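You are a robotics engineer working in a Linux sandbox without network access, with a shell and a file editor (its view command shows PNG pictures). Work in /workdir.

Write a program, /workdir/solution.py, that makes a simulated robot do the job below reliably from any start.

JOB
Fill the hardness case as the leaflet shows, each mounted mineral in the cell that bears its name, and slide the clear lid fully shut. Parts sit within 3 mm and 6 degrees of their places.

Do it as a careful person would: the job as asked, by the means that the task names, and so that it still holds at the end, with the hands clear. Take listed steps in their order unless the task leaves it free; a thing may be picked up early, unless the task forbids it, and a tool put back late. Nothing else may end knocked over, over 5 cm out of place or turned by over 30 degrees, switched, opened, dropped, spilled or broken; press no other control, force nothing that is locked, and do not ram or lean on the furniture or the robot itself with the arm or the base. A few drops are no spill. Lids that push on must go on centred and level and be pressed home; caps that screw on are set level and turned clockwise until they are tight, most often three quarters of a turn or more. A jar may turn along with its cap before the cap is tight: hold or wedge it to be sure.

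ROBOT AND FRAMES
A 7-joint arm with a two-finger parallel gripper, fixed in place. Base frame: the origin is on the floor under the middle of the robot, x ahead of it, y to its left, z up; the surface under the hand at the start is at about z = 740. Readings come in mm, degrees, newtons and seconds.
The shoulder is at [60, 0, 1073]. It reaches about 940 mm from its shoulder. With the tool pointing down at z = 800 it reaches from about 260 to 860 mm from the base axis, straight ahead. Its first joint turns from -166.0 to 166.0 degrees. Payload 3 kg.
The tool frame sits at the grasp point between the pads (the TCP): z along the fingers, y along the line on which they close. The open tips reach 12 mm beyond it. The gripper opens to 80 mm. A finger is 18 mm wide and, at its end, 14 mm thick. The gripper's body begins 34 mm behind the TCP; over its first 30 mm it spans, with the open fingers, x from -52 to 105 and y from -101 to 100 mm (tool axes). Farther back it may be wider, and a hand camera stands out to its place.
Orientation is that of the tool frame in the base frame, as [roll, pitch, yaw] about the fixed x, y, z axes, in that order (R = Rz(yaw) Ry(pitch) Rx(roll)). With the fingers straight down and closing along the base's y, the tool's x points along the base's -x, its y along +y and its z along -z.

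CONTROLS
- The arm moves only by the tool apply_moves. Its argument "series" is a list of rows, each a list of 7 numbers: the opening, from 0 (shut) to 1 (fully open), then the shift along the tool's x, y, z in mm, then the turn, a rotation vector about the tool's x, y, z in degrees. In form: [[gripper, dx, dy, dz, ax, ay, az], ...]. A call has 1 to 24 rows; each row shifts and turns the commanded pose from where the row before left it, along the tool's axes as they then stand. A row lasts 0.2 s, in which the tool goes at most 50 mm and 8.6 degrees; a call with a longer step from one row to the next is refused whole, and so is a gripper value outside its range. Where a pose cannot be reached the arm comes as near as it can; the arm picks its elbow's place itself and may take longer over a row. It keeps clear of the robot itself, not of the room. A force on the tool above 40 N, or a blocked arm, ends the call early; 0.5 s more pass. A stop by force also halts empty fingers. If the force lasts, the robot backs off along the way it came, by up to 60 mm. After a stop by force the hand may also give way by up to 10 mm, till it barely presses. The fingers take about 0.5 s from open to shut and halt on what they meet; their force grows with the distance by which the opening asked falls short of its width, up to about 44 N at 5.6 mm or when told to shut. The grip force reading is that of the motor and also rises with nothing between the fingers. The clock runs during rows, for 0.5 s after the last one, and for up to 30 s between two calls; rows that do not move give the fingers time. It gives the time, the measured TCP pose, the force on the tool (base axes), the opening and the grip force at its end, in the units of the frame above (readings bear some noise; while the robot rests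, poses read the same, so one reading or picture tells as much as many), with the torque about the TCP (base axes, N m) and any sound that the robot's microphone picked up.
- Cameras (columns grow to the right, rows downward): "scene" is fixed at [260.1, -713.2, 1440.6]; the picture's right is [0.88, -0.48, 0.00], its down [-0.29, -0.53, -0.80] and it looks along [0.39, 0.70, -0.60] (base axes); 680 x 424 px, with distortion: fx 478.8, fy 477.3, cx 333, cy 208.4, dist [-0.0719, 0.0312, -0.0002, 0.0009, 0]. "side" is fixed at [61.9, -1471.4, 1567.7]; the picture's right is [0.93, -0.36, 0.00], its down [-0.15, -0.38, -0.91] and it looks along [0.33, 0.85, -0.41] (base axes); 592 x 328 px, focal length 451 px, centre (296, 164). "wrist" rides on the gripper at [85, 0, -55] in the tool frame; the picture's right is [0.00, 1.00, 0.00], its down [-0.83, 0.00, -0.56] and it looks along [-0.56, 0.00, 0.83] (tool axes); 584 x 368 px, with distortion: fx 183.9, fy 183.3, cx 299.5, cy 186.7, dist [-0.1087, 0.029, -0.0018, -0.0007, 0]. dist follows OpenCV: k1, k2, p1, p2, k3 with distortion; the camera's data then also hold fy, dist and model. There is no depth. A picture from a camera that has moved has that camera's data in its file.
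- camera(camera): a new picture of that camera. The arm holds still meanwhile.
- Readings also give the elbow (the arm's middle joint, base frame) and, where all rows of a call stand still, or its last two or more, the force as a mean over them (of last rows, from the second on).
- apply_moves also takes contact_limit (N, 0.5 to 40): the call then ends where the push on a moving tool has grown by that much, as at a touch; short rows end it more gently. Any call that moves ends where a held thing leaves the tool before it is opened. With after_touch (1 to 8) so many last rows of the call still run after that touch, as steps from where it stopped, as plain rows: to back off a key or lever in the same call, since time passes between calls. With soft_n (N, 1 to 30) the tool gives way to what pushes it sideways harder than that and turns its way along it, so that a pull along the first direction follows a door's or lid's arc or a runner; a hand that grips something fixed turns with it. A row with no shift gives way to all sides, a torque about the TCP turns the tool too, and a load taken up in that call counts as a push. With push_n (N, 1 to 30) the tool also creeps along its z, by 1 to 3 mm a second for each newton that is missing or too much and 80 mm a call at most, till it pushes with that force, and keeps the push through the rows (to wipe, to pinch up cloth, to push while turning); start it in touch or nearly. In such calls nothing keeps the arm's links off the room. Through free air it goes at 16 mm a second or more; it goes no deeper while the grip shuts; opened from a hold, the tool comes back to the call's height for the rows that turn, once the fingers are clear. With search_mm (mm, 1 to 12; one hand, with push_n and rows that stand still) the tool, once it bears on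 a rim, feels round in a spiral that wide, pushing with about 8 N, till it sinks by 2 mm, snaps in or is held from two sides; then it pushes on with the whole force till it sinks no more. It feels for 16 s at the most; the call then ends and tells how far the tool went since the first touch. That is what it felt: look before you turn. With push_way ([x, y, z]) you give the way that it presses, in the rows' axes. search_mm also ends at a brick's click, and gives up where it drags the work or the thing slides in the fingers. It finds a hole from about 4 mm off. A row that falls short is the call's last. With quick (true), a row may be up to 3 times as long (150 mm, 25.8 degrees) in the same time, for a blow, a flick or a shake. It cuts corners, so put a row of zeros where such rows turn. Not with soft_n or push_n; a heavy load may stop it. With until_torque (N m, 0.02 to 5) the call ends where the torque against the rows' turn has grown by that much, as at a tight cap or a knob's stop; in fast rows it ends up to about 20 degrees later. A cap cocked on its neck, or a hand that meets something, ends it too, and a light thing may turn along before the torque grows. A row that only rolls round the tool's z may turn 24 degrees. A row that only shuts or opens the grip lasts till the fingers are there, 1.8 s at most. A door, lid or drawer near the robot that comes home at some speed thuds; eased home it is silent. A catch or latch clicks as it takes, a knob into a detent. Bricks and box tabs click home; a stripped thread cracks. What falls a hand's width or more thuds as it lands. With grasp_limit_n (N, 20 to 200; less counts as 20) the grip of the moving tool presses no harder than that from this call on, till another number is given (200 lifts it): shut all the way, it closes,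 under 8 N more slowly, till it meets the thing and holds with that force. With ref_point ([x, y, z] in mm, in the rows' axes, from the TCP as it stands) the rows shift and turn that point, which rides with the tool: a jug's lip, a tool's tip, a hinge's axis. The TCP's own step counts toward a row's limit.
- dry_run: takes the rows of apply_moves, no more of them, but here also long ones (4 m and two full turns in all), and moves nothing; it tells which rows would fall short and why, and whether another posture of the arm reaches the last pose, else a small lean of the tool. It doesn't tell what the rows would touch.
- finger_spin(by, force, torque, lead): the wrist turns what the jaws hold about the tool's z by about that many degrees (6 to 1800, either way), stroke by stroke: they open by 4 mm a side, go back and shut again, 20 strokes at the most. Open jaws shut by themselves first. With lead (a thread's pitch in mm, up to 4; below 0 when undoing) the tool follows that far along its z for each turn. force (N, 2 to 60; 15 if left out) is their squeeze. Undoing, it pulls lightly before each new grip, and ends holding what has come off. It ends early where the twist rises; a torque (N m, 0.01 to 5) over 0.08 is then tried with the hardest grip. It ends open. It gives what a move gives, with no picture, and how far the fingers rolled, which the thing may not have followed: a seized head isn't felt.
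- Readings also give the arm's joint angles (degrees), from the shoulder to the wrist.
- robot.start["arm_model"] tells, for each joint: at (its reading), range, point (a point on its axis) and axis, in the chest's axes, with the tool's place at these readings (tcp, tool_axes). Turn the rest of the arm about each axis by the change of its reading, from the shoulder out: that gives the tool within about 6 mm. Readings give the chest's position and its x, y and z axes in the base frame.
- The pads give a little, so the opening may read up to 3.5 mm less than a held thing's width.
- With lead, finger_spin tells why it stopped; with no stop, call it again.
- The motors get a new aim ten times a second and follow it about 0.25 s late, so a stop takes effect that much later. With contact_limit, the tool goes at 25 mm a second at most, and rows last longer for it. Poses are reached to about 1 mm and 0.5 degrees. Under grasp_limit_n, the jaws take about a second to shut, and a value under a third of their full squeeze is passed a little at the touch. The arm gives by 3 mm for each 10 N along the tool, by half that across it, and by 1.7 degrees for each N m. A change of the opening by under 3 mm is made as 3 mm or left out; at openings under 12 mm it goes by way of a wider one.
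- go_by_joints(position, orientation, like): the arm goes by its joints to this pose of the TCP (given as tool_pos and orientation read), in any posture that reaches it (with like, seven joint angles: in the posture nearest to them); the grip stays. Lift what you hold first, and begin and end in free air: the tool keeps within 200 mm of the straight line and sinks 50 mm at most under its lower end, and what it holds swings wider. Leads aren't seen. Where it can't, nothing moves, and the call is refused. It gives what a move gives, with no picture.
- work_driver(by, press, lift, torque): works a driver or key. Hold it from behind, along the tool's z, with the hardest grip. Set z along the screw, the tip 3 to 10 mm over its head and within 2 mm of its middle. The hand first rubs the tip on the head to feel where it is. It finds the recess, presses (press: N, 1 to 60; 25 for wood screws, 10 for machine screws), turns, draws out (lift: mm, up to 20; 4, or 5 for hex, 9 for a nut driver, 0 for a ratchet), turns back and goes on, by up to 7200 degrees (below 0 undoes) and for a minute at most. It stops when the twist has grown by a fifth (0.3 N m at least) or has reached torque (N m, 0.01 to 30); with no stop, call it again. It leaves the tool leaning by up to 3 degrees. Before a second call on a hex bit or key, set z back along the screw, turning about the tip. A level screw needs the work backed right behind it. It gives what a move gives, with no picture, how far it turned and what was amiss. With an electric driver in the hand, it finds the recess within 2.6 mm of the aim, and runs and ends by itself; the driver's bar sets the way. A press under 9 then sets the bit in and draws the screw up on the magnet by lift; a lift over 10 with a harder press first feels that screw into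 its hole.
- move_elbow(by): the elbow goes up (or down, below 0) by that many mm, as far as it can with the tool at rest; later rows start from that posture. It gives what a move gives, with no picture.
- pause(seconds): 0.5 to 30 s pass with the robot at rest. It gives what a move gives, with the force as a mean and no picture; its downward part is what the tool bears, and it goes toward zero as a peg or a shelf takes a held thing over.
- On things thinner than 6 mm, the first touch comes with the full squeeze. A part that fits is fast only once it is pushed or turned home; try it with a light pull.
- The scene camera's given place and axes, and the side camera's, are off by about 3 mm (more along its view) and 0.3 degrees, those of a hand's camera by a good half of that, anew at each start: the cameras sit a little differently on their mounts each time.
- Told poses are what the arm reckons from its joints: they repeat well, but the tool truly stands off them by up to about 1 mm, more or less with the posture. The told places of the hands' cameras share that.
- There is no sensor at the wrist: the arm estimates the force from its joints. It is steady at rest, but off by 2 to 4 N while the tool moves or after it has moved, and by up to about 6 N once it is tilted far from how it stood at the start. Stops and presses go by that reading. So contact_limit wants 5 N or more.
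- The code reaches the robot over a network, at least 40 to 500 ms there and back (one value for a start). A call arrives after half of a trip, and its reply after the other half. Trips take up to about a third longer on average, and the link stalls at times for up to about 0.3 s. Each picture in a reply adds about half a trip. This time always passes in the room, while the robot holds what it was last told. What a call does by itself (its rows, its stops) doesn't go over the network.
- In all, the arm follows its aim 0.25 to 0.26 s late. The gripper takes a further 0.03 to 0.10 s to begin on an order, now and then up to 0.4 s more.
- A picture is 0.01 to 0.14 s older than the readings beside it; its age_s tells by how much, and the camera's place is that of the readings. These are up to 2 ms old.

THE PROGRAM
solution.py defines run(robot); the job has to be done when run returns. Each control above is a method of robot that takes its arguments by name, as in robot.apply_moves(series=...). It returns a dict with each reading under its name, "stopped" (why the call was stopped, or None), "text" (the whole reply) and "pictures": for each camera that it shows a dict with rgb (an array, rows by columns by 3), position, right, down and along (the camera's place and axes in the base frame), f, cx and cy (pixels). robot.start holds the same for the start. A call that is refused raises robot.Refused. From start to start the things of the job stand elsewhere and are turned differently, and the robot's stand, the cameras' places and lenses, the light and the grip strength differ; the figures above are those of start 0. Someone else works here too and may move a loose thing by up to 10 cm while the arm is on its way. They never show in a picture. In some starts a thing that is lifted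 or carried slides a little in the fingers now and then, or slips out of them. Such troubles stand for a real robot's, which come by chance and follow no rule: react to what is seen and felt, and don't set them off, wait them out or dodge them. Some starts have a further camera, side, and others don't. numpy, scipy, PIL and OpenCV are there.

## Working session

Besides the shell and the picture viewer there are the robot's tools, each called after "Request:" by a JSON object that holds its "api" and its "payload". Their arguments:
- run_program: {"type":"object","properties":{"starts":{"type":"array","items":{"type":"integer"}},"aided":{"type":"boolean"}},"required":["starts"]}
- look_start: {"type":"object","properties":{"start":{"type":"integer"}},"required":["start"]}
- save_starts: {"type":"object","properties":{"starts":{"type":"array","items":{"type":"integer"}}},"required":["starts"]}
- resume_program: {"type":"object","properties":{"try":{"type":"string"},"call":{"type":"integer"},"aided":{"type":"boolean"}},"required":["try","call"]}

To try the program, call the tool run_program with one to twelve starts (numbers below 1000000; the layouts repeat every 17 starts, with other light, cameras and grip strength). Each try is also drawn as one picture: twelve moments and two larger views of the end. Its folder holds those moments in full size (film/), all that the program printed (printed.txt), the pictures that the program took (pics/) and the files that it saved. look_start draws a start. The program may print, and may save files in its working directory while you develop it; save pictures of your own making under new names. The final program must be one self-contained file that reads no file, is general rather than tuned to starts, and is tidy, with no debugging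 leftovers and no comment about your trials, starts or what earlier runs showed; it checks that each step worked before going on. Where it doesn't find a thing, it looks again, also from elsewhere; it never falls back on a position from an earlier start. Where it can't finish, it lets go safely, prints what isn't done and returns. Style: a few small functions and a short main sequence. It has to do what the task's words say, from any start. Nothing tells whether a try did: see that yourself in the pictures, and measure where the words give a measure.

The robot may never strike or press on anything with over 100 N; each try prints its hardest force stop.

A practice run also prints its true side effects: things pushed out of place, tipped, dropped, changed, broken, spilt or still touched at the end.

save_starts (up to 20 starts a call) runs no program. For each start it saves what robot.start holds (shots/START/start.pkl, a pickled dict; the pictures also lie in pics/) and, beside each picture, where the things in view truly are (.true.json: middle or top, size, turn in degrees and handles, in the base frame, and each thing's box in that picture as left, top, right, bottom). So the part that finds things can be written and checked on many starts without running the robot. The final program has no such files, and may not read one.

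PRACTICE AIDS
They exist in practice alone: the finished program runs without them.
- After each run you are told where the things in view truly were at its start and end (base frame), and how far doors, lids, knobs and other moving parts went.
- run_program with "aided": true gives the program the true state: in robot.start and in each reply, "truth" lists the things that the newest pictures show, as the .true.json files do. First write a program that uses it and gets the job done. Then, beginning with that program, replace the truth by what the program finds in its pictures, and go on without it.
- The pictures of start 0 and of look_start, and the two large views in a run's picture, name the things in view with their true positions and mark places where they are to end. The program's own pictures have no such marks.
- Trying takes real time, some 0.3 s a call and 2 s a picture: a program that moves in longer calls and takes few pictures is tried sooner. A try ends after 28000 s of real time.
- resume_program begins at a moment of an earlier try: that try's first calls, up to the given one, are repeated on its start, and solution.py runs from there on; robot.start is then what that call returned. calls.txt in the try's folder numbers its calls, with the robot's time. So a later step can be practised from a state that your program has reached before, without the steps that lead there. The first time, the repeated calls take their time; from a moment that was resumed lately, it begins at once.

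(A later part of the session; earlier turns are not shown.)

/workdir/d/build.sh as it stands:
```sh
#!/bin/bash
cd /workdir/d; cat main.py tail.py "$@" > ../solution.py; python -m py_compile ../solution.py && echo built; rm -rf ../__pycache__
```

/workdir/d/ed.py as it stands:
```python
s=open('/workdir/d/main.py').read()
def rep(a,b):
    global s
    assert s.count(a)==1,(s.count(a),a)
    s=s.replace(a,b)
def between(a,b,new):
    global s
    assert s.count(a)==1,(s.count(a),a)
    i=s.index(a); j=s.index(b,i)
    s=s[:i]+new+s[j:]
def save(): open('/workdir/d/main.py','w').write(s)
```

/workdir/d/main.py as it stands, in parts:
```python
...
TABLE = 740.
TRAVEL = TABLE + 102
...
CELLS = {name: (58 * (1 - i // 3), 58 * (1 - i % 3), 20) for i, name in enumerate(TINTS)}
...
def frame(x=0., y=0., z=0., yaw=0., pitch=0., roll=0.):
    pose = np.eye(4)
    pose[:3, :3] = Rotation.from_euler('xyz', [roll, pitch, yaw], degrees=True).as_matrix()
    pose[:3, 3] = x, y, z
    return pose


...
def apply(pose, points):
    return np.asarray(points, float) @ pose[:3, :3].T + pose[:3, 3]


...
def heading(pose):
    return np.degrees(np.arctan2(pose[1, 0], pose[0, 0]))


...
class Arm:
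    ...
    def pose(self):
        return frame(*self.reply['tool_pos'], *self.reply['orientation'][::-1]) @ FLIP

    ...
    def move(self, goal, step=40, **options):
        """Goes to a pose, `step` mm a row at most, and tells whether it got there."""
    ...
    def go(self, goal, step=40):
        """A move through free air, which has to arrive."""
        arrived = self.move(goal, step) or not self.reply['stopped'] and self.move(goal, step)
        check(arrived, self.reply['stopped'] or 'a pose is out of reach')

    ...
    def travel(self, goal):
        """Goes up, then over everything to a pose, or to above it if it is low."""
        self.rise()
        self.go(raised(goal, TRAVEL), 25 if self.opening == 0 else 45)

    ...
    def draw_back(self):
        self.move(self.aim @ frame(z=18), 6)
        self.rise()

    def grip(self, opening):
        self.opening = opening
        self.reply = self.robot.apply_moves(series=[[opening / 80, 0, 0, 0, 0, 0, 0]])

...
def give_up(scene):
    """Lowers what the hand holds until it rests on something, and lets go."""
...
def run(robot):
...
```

Request:
{"api": "run_program", "payload": {"starts": [2,7,3], "aided": true}}

```text
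start 2: the program ran to its end; ended at 411 s after 261 calls; force stops 0; side effects: none; picture: runs/019_start2/film.png
truly, at the start (base frame, mm): hardness case middle [751.0, -28.0, 771.0], turned -88.0 degrees; mounted talc middle [730.0, 154.0, 768.0], turned -86.0 degrees; mounted gypsum middle [825.0, 304.0, 766.0], turned -97.0 degrees; mounted calcite middle [652.0, 230.0, 765.0], turned -88.0 degrees; mounted fluorite middle [726.0, 284.0, 766.0], turned -63.0 degrees; mounted apatite middle [828.0, 380.0, 758.0], turned -122.0 degrees; mounted orthoclase middle [652.0, 154.0, 766.0], turned -84.0 degrees; mounted quartz middle [808.0, 184.0, 766.0], turned -108.0 degrees; mounted topaz middle [710.0, 226.0, 768.0], turned 6.0 degrees; mounted corundum middle [675.0, 385.0, 757.0], turned 93.0 degrees; sliding lid middle [713.0, -408.0, 767.0], turned 10.0 degrees
truly, at the end (base frame, mm): hardness case middle [723.0, -25.0, 771.0], turned -88.0 degrees; mounted talc middle [730.0, 154.0, 768.0], turned -86.0 degrees; mounted gypsum middle [825.0, 304.0, 766.0], turned -97.0 degrees; mounted calcite middle [652.0, 230.0, 765.0], turned -88.0 degrees; mounted fluorite middle [726.0, 284.0, 766.0], turned -63.0 degrees; mounted apatite middle [828.0, 380.0, 758.0], turned -122.0 degrees; mounted orthoclase middle [652.0, 154.0, 766.0], turned -84.0 degrees; mounted quartz middle [808.0, 184.0, 766.0], turned -108.0 degrees; mounted topaz middle [710.0, 226.0, 768.0], turned 6.0 degrees; mounted corundum middle [675.0, 385.0, 757.0], turned 93.0 degrees; sliding lid middle [724.0, -29.0, 805.0], turned 92.0 degrees; mineral board middle [730.0, 230.0, 746.0], turned -90.0 degrees; hardness case leaflet middle [1031.0, -44.0, 873.0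], turned -89.0 degrees; lid board middle [717.0, -312.0, 748.0], turned -103.0 degrees
Setback: the case was out of reach
Setback: the lid was out of reach
Setback: injected
Setback: injected
Setback: injected
Setback: injected
Setback: injected
Setback: injected
lid done

start 7: the program ran to its end; ended at 428 s after 290 calls; force stops 0; side effects: none; picture: runs/019_start7/film.png
truly, at the start (base frame, mm): hardness case middle [559.0, -80.0, 771.0], turned -84.0 degrees; mounted talc middle [631.0, 94.0, 768.0], turned 37.0 degrees; mounted gypsum middle [696.0, 266.0, 766.0], turned -179.0 degrees; mounted calcite middle [566.0, 166.0, 765.0], turned -88.0 degrees; mounted fluorite middle [749.0, 170.0, 766.0], turned -83.0 degrees; mounted apatite middle [494.0, 333.0, 758.0], turned 71.0 degrees; mounted orthoclase middle [566.0, 90.0, 766.0], turned -84.0 degrees; mounted quartz middle [487.0, 151.0, 757.0], turned -128.0 degrees; mounted topaz middle [637.0, 171.0, 768.0], turned -173.0 degrees; mounted corundum middle [608.0, 337.0, 757.0], turned 94.0 degrees; sliding lid middle [695.0, -448.0, 769.0], turned -165.0 degrees; mineral board middle [644.0, 167.0, 746.0], turned -90.0 degrees
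truly, at the end (base frame, mm): hardness case middle [532.0, -79.0, 771.0], turned -83.0 degrees; mounted talc middle [631.0, 94.0, 768.0], turned 37.0 degrees; mounted gypsum middle [696.0, 266.0, 766.0], turned -179.0 degrees; mounted calcite middle [566.0, 166.0, 765.0], turned -88.0 degrees; mounted fluorite middle [749.0, 171.0, 766.0], turned -83.0 degrees; mounted apatite middle [494.0, 333.0, 758.0], turned 71.0 degrees; mounted orthoclase middle [566.0, 90.0, 766.0], turned -84.0 degrees; mounted quartz middle [487.0, 151.0, 757.0], turned -128.0 degrees; mounted topaz middle [637.0, 171.0, 768.0], turned -173.0 degrees; mounted corundum middle [608.0, 337.0, 757.0], turned 94.0 degrees; sliding lid middle [534.0, -82.0, 805.0], turned -83.0 degrees; mineral board middle [644.0, 168.0, 746.0], turned -90.0 degrees; lid board middle [624.0, -389.0, 748.0], turned -78.0 degrees; hardness case leaflet middle [919.0, -72.0, 873.0], turned -89.0 degrees
Setback: the case was out of reach
Setback: the lid was out of reach
Setback: injected
Setback: injected
Setback: injected
Setback: injected
Setback: injected
Setback: injected
lid done

start 3: the program ran to its end; ended at 382 s after 276 calls; force stops 0; side effects: none; picture: runs/019_start3/film.png
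truly, at the start (base frame, mm): hardness case middle [629.0, 17.0, 771.0], turned -90.0 degrees; mounted talc middle [658.0, 315.0, 768.0], turned 89.0 degrees; mounted gypsum middle [591.0, 439.0, 757.0], turned 33.0 degrees; mounted calcite middle [576.0, 317.0, 765.0], turned -75.0 degrees; mounted fluorite middle [708.0, 204.0, 766.0], turned -81.0 degrees; mounted apatite middle [715.0, 359.0, 767.0], turned 153.0 degrees; mounted orthoclase middle [552.0, 204.0, 766.0], turned -84.0 degrees; mounted quartz middle [767.0, 437.0, 757.0], turned 54.0 degrees; mounted topaz middle [492.0, 428.0, 759.0], turned -46.0 degrees; mounted corundum middle [523.0, 262.0, 766.0], turned -179.0 degrees; sliding lid middle [551.0, -285.0, 769.0], turned 109.0 degrees; lid board middle [607.0, -267.0, 748.0], turned -95.0 degrees
truly, at the end (base frame, mm): hardness case middle [600.0, 19.0, 771.0], turned -90.0 degrees; mounted talc middle [658.0, 315.0, 768.0], turned 89.0 degrees; mounted gypsum middle [591.0, 439.0, 757.0], turned 33.0 degrees; mounted calcite middle [576.0, 317.0, 765.0], turned -75.0 degrees; mounted fluorite middle [708.0, 204.0, 766.0], turned -81.0 degrees; mounted apatite middle [715.0, 359.0, 767.0], turned 153.0 degrees; mounted orthoclase middle [552.0, 204.0, 766.0], turned -84.0 degrees; mounted quartz middle [767.0, 437.0, 757.0], turned 54.0 degrees; mounted topaz middle [492.0, 428.0, 759.0], turned -46.0 degrees; mounted corundum middle [523.0, 262.0, 766.0], turned -179.0 degrees; sliding lid middle [599.0, 15.0, 805.0], turned 90.0 degrees; hardness case leaflet middle [894.0, 14.0, 873.0], turned -92.0 degrees; mineral board middle [630.0, 280.0, 746.0], turned -90.0 degrees; lid board middle [607.0, -267.0, 748.0], turned -95.0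 degrees
Setback: the case was out of reach
Setback: the lid was out of reach
Setback: injected
Setback: injected
Setback: injected
Setback: injected
Setback: injected
Setback: injected
lid done
```

```bash
cd /workdir; for s in 2 7 3; do echo == $s; grep "INJECT\|PRINT\|find_lid\|orient\|slide_lid \|lid_is_shut\|stop" runs/019_start$s/dev.txt | grep -v "  fit" | cut -c1-170; done
```

```text
== 2
  46.4 PRINT Setback: the case was out of reach
  66.6 find_lid [ 713.4 -406.4  759.    10.2   -2.6    5.1] ([713.0, -408.0], [742.0, 792.0], 10.0, 6)
  66.6 orient_lid [ 713.4 -406.4  759.    10.2   -2.6    5.1] ([713.0, -408.0], [742.0, 792.0], 10.0, 6)
  83.2 PRINT Setback: the lid was out of reach
 102.7 find_lid [ 684.5 -406.7  758.4   10.3   -2.7    5.2] ([684.0, -408.0], [741.0, 792.0], 10.0, 6)
 102.7 orient_lid [ 684.5 -406.7  758.4   10.3   -2.7    5.2] ([684.0, -408.0], [741.0, 792.0], 10.0, 6)
 116.8 INJECT -245 ([732.0, -274.0], [757.0, 781.0], 91.0, 0) ([722.0, -27.0], [740.0, 803.0], -88.0, 0)
 116.8 PRINT Setback: injected
 140.0 find_lid [ 732.2 -273.7  760.5    1.3   -0.1   -0.3] ([732.0, -274.0], [757.0, 781.0], 91.0, 0)
 140.0 orient_lid [ 732.2 -273.7  760.5   91.3    0.3   -0.1] ([732.0, -274.0], [757.0, 781.0], 91.0, 0)
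 155.9 INJECT -222 ([731.0, -250.0], [749.0, 789.0], 92.0, 4) ([722.0, -27.0], [740.0, 803.0], -88.0, 0)
 155.9 PRINT Setback: injected
 180.2 find_lid [ 731.8 -249.   760.4    2.3   -1.1    3.1] ([731.0, -250.0], [749.0, 789.0], 92.0, 4)
 201.9 orient_lid [ 731.8 -249.   760.4   92.4   -3.1   -1.1] ([731.0, -250.0], [749.0, 789.0], 92.0, 4)
 219.8 INJECT -199 ([731.0, -229.0], [749.0, 819.0], 92.0, 13) ([723.0, -27.0], [740.0, 803.0], -88.0, 0)
 219.8 PRINT Setback: injected
 242.1 find_lid [ 731.3 -226.4  776.     2.6   -0.4   12.6] ([731.0, -229.0], [749.0, 819.0], 92.0, 13)
 242.1 orient_lid [ 731.3 -226.4  776.    92.6  -12.6   -0.4] ([731.0, -229.0], [749.0, 819.0], 92.0, 13)
 263.3 INJECT -186 ([730.0, -220.0], [749.0, 821.0], 92.0, 14) ([723.0, -27.0], [740.0, 803.0], -88.0, 0)
 263.3 PRINT Setback: injected
 285.7 find_lid [ 730.7 -217.4  776.7    2.1   -0.1   13.4] ([730.0, -220.0], [749.0, 821.0], 92.0, 14)
 285.7 orient_lid [ 730.7 -217.4  776.7   92.1  -13.4   -0.1] ([730.0, -220.0], [749.0, 821.0], 92.0, 14)
 309.4 INJECT -165 ([729.0, -192.0], [789.0, 818.0], 92.0, 1) ([723.0, -27.0], [740.0, 803.0], -88.0, 0)
 309.4 PRINT Setback: injected
 341.8 find_lid [ 729.6 -190.9  795.4    2.5   -0.4    1.3] ([729.0, -192.0], [789.0, 818.0], 92.0, 1)
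 356.6 INJECT -90 ([727.0, -116.0], [793.0, 817.0], 92.0, 0) ([723.0, -27.0], [740.0, 803.0], -88.0, 0)
 356.6 PRINT Setback: injected
 389.2 find_lid [ 727.5 -115.9  796.8    2.3   -0.     0.1] ([727.0, -116.0], [793.0, 817.0], 92.0, 0)
 401.3 slide_lid ([724.0, -29.0], [794.0, 818.0], 92.0, 0) ([723.0, -25.0], [740.0, 803.0], -88.0, 0)
 410.6 lid_is_shut True ([724.0, -29.0], [793.0, 817.0], 92.0, 0) ([723.0, -25.0], [740.0, 803.0], -88.0, 0)
 410.6 PRINT lid done
== 7
  41.8 PRINT Setback: the case was out of reach
  59.2 find_lid [ 695.9 -449.   761.2   14.5   -0.1    0. ] ([695.0, -448.0], [757.0, 781.0], -165.0, 0)
  74.1 orient_lid [ 695.9 -449.   761.2   14.5   -0.1    0. ] ([695.0, -448.0], [757.0, 781.0], -165.0, 0)
  92.6 PRINT Setback: the lid was out of reach
 109.5 find_lid [ 665.3 -449.8  761.2   14.1   -0.2   -0.2] ([665.0, -449.0], [757.0, 781.0], -166.0, 0)
 124.4 orient_lid [ 665.3 -449.8  761.2   14.1   -0.2   -0.2] ([665.0, -449.0], [757.0, 781.0], -166.0, 0)
 139.4 INJECT -245 ([554.0, -322.0], [745.0, 792.0], -84.0, 6) ([531.0, -80.0], [740.0, 803.0], -84.0, 0)
 139.4 PRINT Setback: injected
 158.3 find_lid [ 555.2 -323.9  760.2    5.8   -1.    -6. ] ([554.0, -322.0], [745.0, 792.0], -84.0, 6)
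 161.4 orient_lid [ 555.2 -323.9  760.2   95.7    6.    -1. ] ([554.0, -322.0], [745.0, 792.0], -84.0, 6)
 176.8 INJECT -222 ([557.0, -298.0], [743.0, 789.0], -84.0, 6) ([531.0, -80.0], [740.0, 803.0], -84.0, 0)
 176.8 PRINT Setback: injected
 196.4 find_lid [ 557.6 -299.2  758.     5.8   -0.6   -5.8] ([557.0, -298.0], [743.0, 789.0], -84.0, 6)
 208.3 orient_lid [ 557.6 -299.2  758.    95.7    5.8   -0.6] ([557.0, -298.0], [743.0, 789.0], -84.0, 6)
 229.1 INJECT -199 ([554.0, -278.0], [752.0, 819.0], -84.0, 12) ([532.0, -79.0], [740.0, 803.0], -84.0, 0)
 229.1 PRINT Setback: injected
 248.4 find_lid [ 554.5 -276.7  777.8    6.3   -0.1   11.9] ([554.0, -278.0], [752.0, 819.0], -84.0, 12)
 269.6 orient_lid [ 554.5 -276.7  777.8   96.3  -11.9   -0.1] ([554.0, -278.0], [752.0, 819.0], -84.0, 12)
 285.9 INJECT -186 ([556.0, -272.0], [752.0, 821.0], -84.0, 13) ([532.0, -79.0], [740.0, 803.0], -83.0, 0)
 285.9 PRINT Setback: injected
 305.8 find_lid [ 556.3 -270.8  778.4    6.1   -0.    12.1] ([556.0, -272.0], [752.0, 821.0], -84.0, 13)
 327.8 orient_lid [ 556.3 -270.8  778.4   96.1  -12.1   -0. ] ([556.0, -272.0], [752.0, 821.0], -84.0, 13)
 346.1 INJECT -165 ([553.0, -242.0], [789.0, 818.0], -83.0, 1) ([533.0, -79.0], [740.0, 803.0], -83.0, 0)
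 346.1 PRINT Setback: injected
 365.9 find_lid [ 553.7 -242.9  795.9    7.    -0.1    1.4] ([553.0, -242.0], [789.0, 818.0], -83.0, 1)
 378.8 INJECT -90 ([543.0, -168.0], [793.0, 817.0], -83.0, 0) ([532.0, -79.0], [740.0, 803.0], -83.0, 0)
 378.8 PRINT Setback: injected
 407.1 find_lid [ 544.1 -168.1  797.     7.4   -0.    -0. ] ([543.0, -168.0], [793.0, 817.0], -83.0, 0)
 418.8 slide_lid ([534.0, -82.0], [793.0, 818.0], -83.0, 0) ([532.0, -79.0], [740.0, 803.0], -83.0, 0)
 427.5 lid_is_shut True ([534.0, -82.0], [793.0, 817.0], -83.0, 0) ([532.0, -79.0], [740.0, 803.0], -83.0, 0)
 427.5 PRINT lid done
== 3
  41.5 PRINT Setback: the case was out of reach
  58.4 find_lid [ 551.5 -282.9  761.1   18.3   -0.1   -0.2] ([551.0, -285.0], [757.0, 781.0], 109.0, 0)
  73.1 orient_lid [ 551.5 -282.9  761.1  108.3    0.2   -0.1] ([551.0, -285.0], [757.0, 781.0], 109.0, 0)
  90.9 PRINT Setback: the lid was out of reach
 107.2 find_lid [ 521.5 -282.4  760.9   18.1   -0.    -0.3] ([521.0, -285.0], [757.0, 781.0], 108.0, 0)
 121.9 orient_lid [ 521.5 -282.4  760.9  108.1    0.3   -0. ] ([521.0, -285.0], [757.0, 781.0], 108.0, 0)
 133.7 INJECT -245 ([601.0, -227.0], [757.0, 781.0], 90.0, 0) ([600.0, 17.0], [740.0, 803.0], -90.0, 0)
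 133.7 PRINT Setback: injected
 151.7 find_lid [ 600.6 -224.5  760.9    0.1   -0.2   -0.1] ([601.0, -227.0], [757.0, 781.0], 90.0, 0)
 155.2 orient_lid [ 600.6 -224.5  760.9   90.1    0.1   -0.2] ([601.0, -227.0], [757.0, 781.0], 90.0, 0)
 170.8 INJECT -222 ([601.0, -205.0], [749.0, 788.0], 90.0, 4) ([600.0, 17.0], [740.0, 803.0], -90.0, 0)
 170.8 PRINT Setback: injected
 189.9 find_lid [ 600.7 -202.5  760.7    0.1   -0.8    3.5] ([601.0, -205.0], [749.0, 788.0], 90.0, 4)
 209.7 orient_lid [ 600.7 -202.5  760.7   90.2   -3.5   -0.9] ([601.0, -205.0], [749.0, 788.0], 90.0, 4)
 224.6 INJECT -199 ([600.0, -184.0], [749.0, 819.0], 90.0, 13) ([600.0, 17.0], [740.0, 803.0], -90.0, 0)
 224.6 PRINT Setback: injected
 245.3 find_lid [ 600.  -179.7  776.6   -0.3    0.1   12.8] ([600.0, -184.0], [749.0, 819.0], 90.0, 13)
 245.3 orient_lid [ 600.  -179.7  776.6   89.7  -12.8    0.1] ([600.0, -184.0], [749.0, 819.0], 90.0, 13)
 263.0 INJECT -186 ([603.0, -178.0], [749.0, 821.0], 91.0, 13) ([600.0, 17.0], [740.0, 803.0], -90.0, 0)
 263.0 PRINT Setback: injected
 282.1 find_lid [ 603.2 -174.   777.5    1.3   -0.3   13.2] ([603.0, -178.0], [749.0, 821.0], 91.0, 13)
 282.1 orient_lid [ 603.2 -174.   777.5   91.3  -13.2   -0.3] ([603.0, -178.0], [749.0, 821.0], 91.0, 13)
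 301.7 INJECT -165 ([599.0, -149.0], [789.0, 818.0], 90.0, 1) ([600.0, 17.0], [740.0, 803.0], -90.0, 0)
 301.7 PRINT Setback: injected
 329.9 find_lid [ 599.5 -146.8  795.7   -0.2   -0.1    1.3] ([599.0, -149.0], [789.0, 818.0], 90.0, 1)
 343.6 INJECT -90 ([600.0, -73.0], [793.0, 817.0], 90.0, 0) ([600.0, 18.0], [740.0, 803.0], -90.0, 0)
 343.6 PRINT Setback: injected
 362.5 find_lid [599.6 -70.6 797.2   0.2  -0.   -0.1] ([600.0, -73.0], [793.0, 817.0], 90.0, 0)
 374.2 slide_lid ([599.0, 15.0], [794.0, 818.0], 90.0, 0) ([600.0, 19.0], [740.0, 803.0], -90.0, 0)
 382.1 lid_is_shut True ([599.0, 15.0], [793.0, 817.0], 90.0, 0) ([600.0, 19.0], [740.0, 803.0], -90.0, 0)
 382.1 PRINT lid done
```

View /workdir/runs/019_start2/film.png

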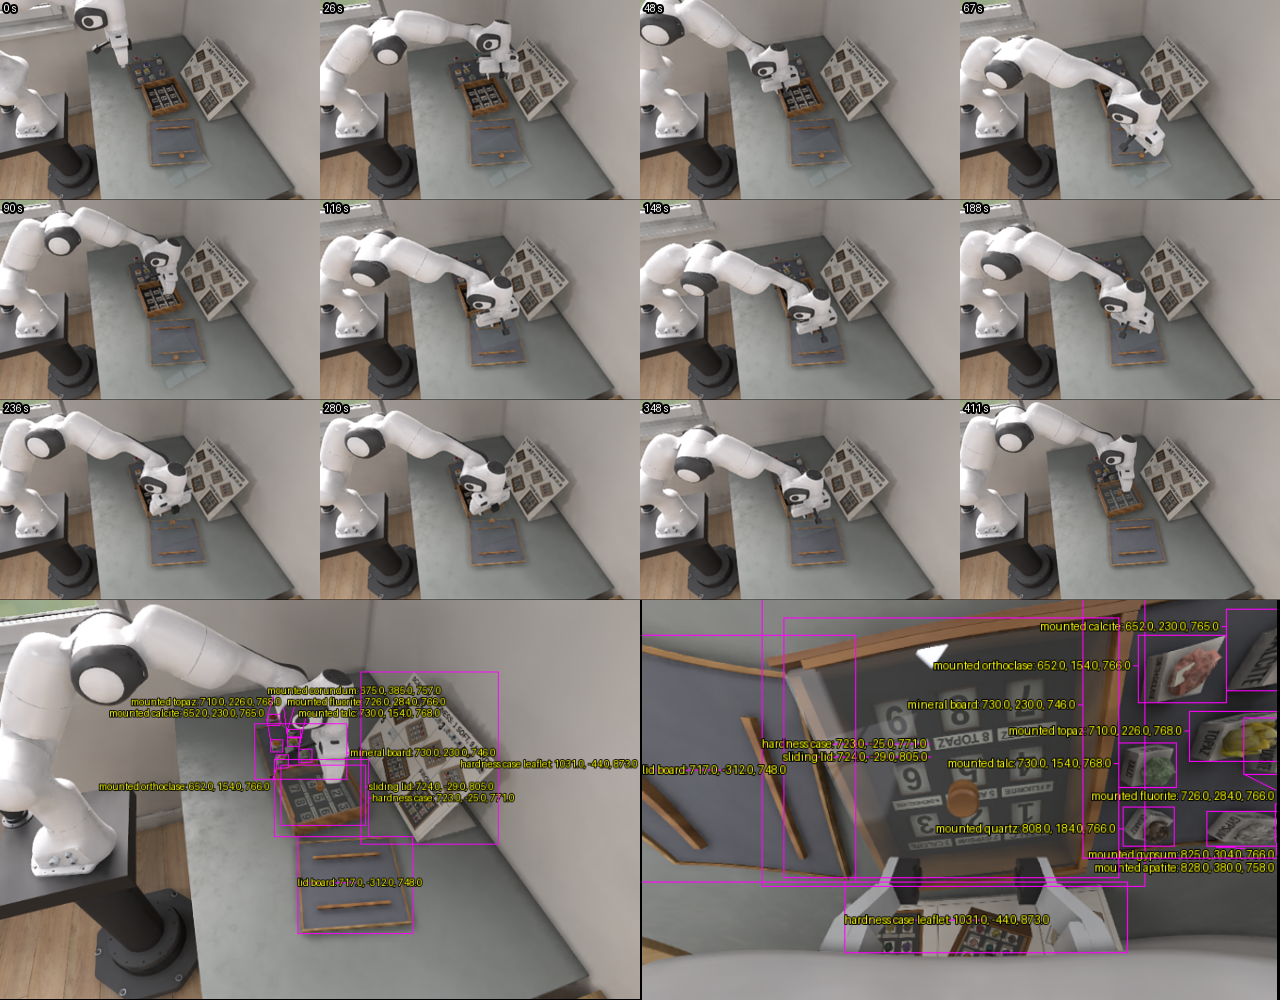

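```bash
cd /workdir/d; cat > e41.py <<'E'
import ed
ed.between("def give_up(scene):","def run(robot):",'''def give_up(scene):
    """Lowers what the hand holds until it rests on something, beside the case if it can, and lets go."""
    arm = scene.arm
    if arm.loaded:
        if arm.pose[2, 3] > TRAVEL - 15:
            x, y, _ = apply(scene.case, (-170, 0, 0) if scene.carried in CELLS else (0, -280, 0))
            arm.move(frame(x, y, arm.pose[2, 3], heading(arm.pose)), 25)
        arm.move(frame(z=TABLE + 15 - arm.pose[2, 3]) @ arm.pose, 3, contact_limit=6)
        arm.grip(min(arm.reply['opening'] + 12, 80))
    arm.draw_back()


''')
ed.save()
E
python e41.py; cat > inject4.py <<'E'

import os as _os
def _quit(scene): raise _S['arm'].robot.Refused('injected')
def carry(scene, hand):
    scene.arm.travel(hand); _quit(scene)
_sl = slide_lid
def slide_lid(scene):
    scene.arm.travel(scene.case @ frame(0, -245, 100, 90)); _quit(scene)
_fc = fill_case
def fill_case(scene):
    if scene.case[0, 3] > 600: _fc(scene)
E
./build.sh inject4.py
```

```text
built
```

Request:
{"api": "run_program", "payload": {"starts": [0,1], "aided": true}}

```text
start 0: the program ran to its end; ended at 86 s after 42 calls; force stops 0; side effects: none; picture: runs/020_start0/film.png
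truly, at the start (base frame, mm): hardness case middle [680.0, -22.0, 771.0], turned -91.0 degrees; mounted talc middle [680.0, 154.0, 768.0], turned -86.0 degrees; mounted gypsum middle [758.0, 306.0, 766.0], turned -97.0 degrees; mounted calcite middle [538.0, 377.0, 756.0], turned 171.0 degrees; mounted fluorite middle [779.0, 183.0, 766.0], turned -10.0 degrees; mounted apatite middle [674.0, 296.0, 767.0], turned -179.0 degrees; mounted orthoclase middle [586.0, 220.0, 766.0], turned 2.0 degrees; mounted quartz middle [615.0, 318.0, 766.0], turned -166.0 degrees; mounted topaz middle [669.0, 389.0, 759.0], turned 60.0 degrees; mounted corundum middle [670.0, 203.0, 766.0], turned 83.0 degrees; sliding lid middle [653.0, -316.0, 769.0], turned 9.0 degrees
truly, at the end (base frame, mm): hardness case middle [680.0, -22.0, 771.0], turned -91.0 degrees; mounted talc middle [510.0, -19.0, 759.0], turned 179.0 degrees; mounted gypsum middle [758.0, 306.0, 766.0], turned -97.0 degrees; mounted calcite middle [538.0, 377.0, 756.0], turned 171.0 degrees; mounted fluorite middle [779.0, 183.0, 766.0], turned -10.0 degrees; mounted apatite middle [674.0, 296.0, 767.0], turned -179.0 degrees; mounted orthoclase middle [586.0, 220.0, 766.0], turned 2.0 degrees; mounted quartz middle [615.0, 318.0, 766.0], turned -166.0 degrees; mounted topaz middle [669.0, 389.0, 759.0], turned 60.0 degrees; mounted corundum middle [670.0, 203.0, 766.0], turned 83.0 degrees; sliding lid middle [653.0, -316.0, 769.0], turned 9.0 degrees; lid board middle [645.0, -287.0, 748.0], turned -89.0 degrees; mineral board middle [680.0, 230.0, 746.0], turned -90.0 degrees; hardness case leaflet middle [955.0, -29.0, 873.0], turned -85.0 degrees
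Not done: injected. Minerals not in their cells: talc, calcite, gypsum, fluorite, orthoclase, apatite, quartz, corundum, topaz. The lid is not shut.

start 1: the program ran to its end; ended at 92 s after 52 calls; force stops 0; side effects: none; picture: runs/020_start1/film.png
truly, at the start (base frame, mm): hardness case middle [562.0, 19.0, 771.0], turned -95.0 degrees; mounted talc middle [772.0, 431.0, 759.0], turned 119.0 degrees; mounted gypsum middle [541.0, 427.0, 757.0], turned 83.0 degrees; mounted calcite middle [574.0, 281.0, 765.0], turned -145.0 degrees; mounted fluorite middle [708.0, 204.0, 766.0], turned -81.0 degrees; mounted apatite middle [724.0, 369.0, 767.0], turned -105.0 degrees; mounted orthoclase middle [598.0, 195.0, 766.0], turned 85.0 degrees; mounted quartz middle [732.0, 295.0, 766.0], turned -79.0 degrees; mounted topaz middle [534.0, 368.0, 768.0], turned -67.0 degrees; mounted corundum middle [656.0, 224.0, 766.0], turned -92.0 degrees; sliding lid middle [502.0, -333.0, 769.0], turned 14.0 degrees
truly, at the end (base frame, mm): hardness case middle [562.0, 19.0, 771.0], turned -95.0 degrees; mounted talc middle [772.0, 431.0, 759.0], turned 119.0 degrees; mounted gypsum middle [541.0, 427.0, 757.0], turned 83.0 degrees; mounted calcite middle [574.0, 281.0, 765.0], turned -145.0 degrees; mounted apatite middle [724.0, 369.0, 767.0], turned -105.0 degrees; mounted quartz middle [732.0, 295.0, 766.0], turned -79.0 degrees; mounted topaz middle [534.0, 368.0, 768.0], turned -67.0 degrees; sliding lid middle [536.0, -259.0, 769.0], turned 85.0 degrees; lid board middle [594.0, -297.0, 748.0], turned -87.0 degrees
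Not done: injected. Minerals not in their cells: talc, calcite, gypsum, fluorite, orthoclase, apatite, quartz, corundum, topaz. The lid is not shut.
```

```bash
cd /workdir/d; awk 'length>120 {print NR": "$0}' main.py; awk 'length>120' main.py | wc -l; python -m pyflakes main.py 2>&1 | head; which black ruff yapf autopep8
```

```text
129:     return np.vstack([edge((x, y0, z), (x, y1, z), (out, 0, 0), spacing, channel) for x, out in ((x0, -dark), (x1, dark))] +
130:                      [edge((x0, y, z), (x1, y, z), (0, out, 0), spacing, channel) for y, out in ((y0, -dark), (y1, dark))])
162:                  [edge((-95, y, z), (95, y, z)) for y, z in ((108.7, 62.7), (100, 62.7), (-100, 52.8), (-108.7, 52.8))]), WALLS
164: MOUNT, TUMBLED_MOUNT = ((all_round(4, edge((17, -17, 9.5), (17, 17, 9.5), (lit, 0, 0), 3), edge((17, -17, -10), (17, 17, -10), spacing=3),
165:                                    edge((17, 17, -9), (17, 17, 9), spacing=3), edge((17, -13, 6.5), (17, 13, 6.5), (0, 0, -1), 6),
167: HELD_MOUNT = np.vstack([edge((-16.4, -17, -10), (-16.4, 17, -10), (0, 0, -1), 2), edge((17.6, -17, 10), (17.6, 17, 10), (1, 0, 0), 2)] +
178:                 ((0, 0, 1), [(x * a, y * b, 9.5) for x in (-1, 1) for y in (-1, 1) for a, b in ((14, 14), (14.5, 11), (11, 14.5))])]
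186:     ends = [((x, y, 10 * up), (0, 0, up)) for up in (-1, 1) for x, y in itertools.product(np.linspace(-17, 17, 13), repeat=2)]
218:     profile = ((30, 47), (41, 47), (52, 47), (52, 84), (-60, 62), (-80, 56), (-95, 50), (-101, 58), (-107, 68), (-107, 90))
252:         return cv2.remap(self.rgb, grid, None, cv2.INTER_LINEAR, borderMode=cv2.BORDER_REPLICATE).reshape(*pixels.shape[:-1], 3)
264:     slope = np.stack([((view.pixels(apply(pose, points + .1 * axis)) - pixels) * across).sum(-1) * 10 for axis in np.eye(3)], -1)
269:     strength = np.where(side == 0, np.sqrt((fall ** 2).mean(-1)), np.maximum((fall * channel[:, None]).sum(-1) * side, 0))
276:     """The pose about `spread` from the guess that lays a model on the pictures, and the share of its edges seen there."""
281:         found = [edge_profiles(view, model[0], pose, boxes(pose, model[1]) + list(solids), offsets, faint) for view in views]
293:             step = np.linalg.solve(slope.T * trust @ slope + np.diag(4 / spread ** 2), slope.T * trust @ aim - 4 * so_far / spread ** 2)
317:     """The likeliest poses of an outline up to `size` (x, y) from a centre, between two heights over the table, with their scores."""
348:     return np.vstack([np.zeros((0, 3))] + [np.log(view.colours(view.pixels(points)) + 5)[view.sees(points, solids)] for view in views])
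364:     misses = {name: norm((np.array([red - green, blue - green, green]) - tint) * [1, 1, .35]) for name, tint in TINTS.items()}
392:     shown = sum(view.sees(apply(pose, TUMBLED_MOUNT[0][:, 0]), solids + boxes(pose, BLOCK_BODY)).sum() for view in views)
397:     """Pose and quality of up to three things about a place that look like a block, lying anyhow; the best come first."""
400:         guesses += [guess for guess, _ in scan(BLOCK_OUTLINE, views, place, (size, size), (10, 55), tumbles(*tilts), solids, 1 + size // 40, 3)]
401:     found = [fit_tumbled(frame(z=-drop) @ guess @ frame(roll=flip), views, solids) for guess in guesses for flip in (0, 180) for drop in (0, 7)]
403:         if quality > .33 and clearance(pose[None, :3, 3], solids) > 2.5 and all(apart(pose, other) > 25 for other, _ in chosen):
419:     terms = np.stack([mean, shape - mean, 0 * x + 1, x, y, dx, dy, np.gradient(dx)[0], np.gradient(dy)[1]], -1).reshape(-1, 9)
431:         gaps = [apply(view.told @ error @ inv(view.pose) @ seen, marks) - apply(case, marks) for view, seen in zip(views, cases)]
474:         path = [drawn_in(frame(*point), limit) @ FLIP for point in np.linspace(coordinates(start), coordinates(goal), count + 1)]
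526:         return self.move(before, 5, contact_limit=8) and self.move(goal, 5, contact_limit=8) or apart(self.pose, goal) < 3
537:         return View(self.robot.camera(camera='wrist')['pictures']['wrist'], self.pose, self.reply['opening'], self.camera_error)
570:         return solids + ([] if self.leaflet is None else boxes(self.leaflet @ frame(pitch=34), [(0, 80, -250, 250, 0, 330)]))
582:         """A picture from `back` mm short of a place and `height` over the table, never twice from quite the same spot."""
616:         views = [self.look(self.case, turn, back, 175, pitch) for turn, back, pitch in ((-70, 75, 0), (0, 75, 0), (0, 40, 20), (70, 75, 0))]
624:         self.leaflet = scan(LEAFLET_FOOT, views, self.case @ frame(220), (100, 180), (0, 0), yaws(-12, 12, 1.5), self.solids(), cell=3)[0][0]
655:         places = [self.last_seen.get(name, self.board), self.case, *self.round_the_board(), self.case @ frame(-200), self.case @ frame(0, -220)]
682:     shift = next((shift for shift in range(0, 150, 5) if all(stretch(frame(-shift) @ pose) < REACH for pose in needed)), 150)
693:     needed = [frame(x, y, z + 12, roll=LEANS[y]) for x, y, z in CELLS.values()] + [frame(0, LID_STAGES[0][0], LID_LEVEL + KNOB_GRIP)]
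700:     """Of (cost, hand pose, opening) triples, the cheapest that is in reach and has room: pose, opening and room in mm."""
737:                 yield cost + 400 * (1 - square) + 2 * abs(shift) - 4 * depth, hand @ frame(shift, (low + high) / 2, tips + 12), high - low + 6
762:     check(support > .45 and (tumbled or inspect(pose, [view], solids)[1] in (name, None)), f'the {name} is not where it was')
825:             if not arm.move(scene.case @ target(height, aside) @ inv(scene.held), 6 if height > 10 else 2, contact_limit=6) and aside > 0:
870:     gap, neighbour = min([(apart(pose, scene.loose[name]), other) for other, pose in scene.poses(name).items()], default=(np.inf, None))
918:         starts = [knob @ frame(z=9, pitch=pitch, roll=roll) @ frame(z=-9, yaw=yaw) for pitch, roll in leans for yaw in range(0, 90, 9)]
947:                 lid = fit_lid(scan(KNOB_TOP, views, knob, (70, 70), (4, 74), [frame()], solids, faint=.15)[0][0], views, solids)
955:     return abs(x) < 5 and y > -190 and abs(z - LID_LEVEL + 2) < 5 and abs((heading(lid) - heading(scene.case) + 45) % 90 - 45) < 5
967:     hand = min((lid @ frame(z=KNOB_GRIP, yaw=turn) for turn in (0, 180)), key=lambda hand: abs(coordinates(hand)[3] - 80))
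974:     check(arm.move(hand, 5, contact_limit=8) or apart(arm.pose, hand) < 2, 'the fingers met something on the way to the knob')
999:                 check(arm.move(hand, 5, contact_limit=14) or y > LID_SHUT, arm.reply['stopped'] or 'the slot is out of reach')
46
python3.13: No module named pyflakeswhich: no black in (/usr/local/sbin:/usr/local/bin:/usr/sbin:/usr/bin:/sbin:/bin)
which: no ruff in (/usr/local/sbin:/usr/local/bin:/usr/sbin:/usr/bin:/sbin:/bin)
which: no yapf in (/usr/local/sbin:/usr/local/bin:/usr/sbin:/usr/bin:/sbin:/bin)
which: no autopep8 in (/usr/local/sbin:/usr/local/bin:/usr/sbin:/usr/bin:/sbin:/bin)
```

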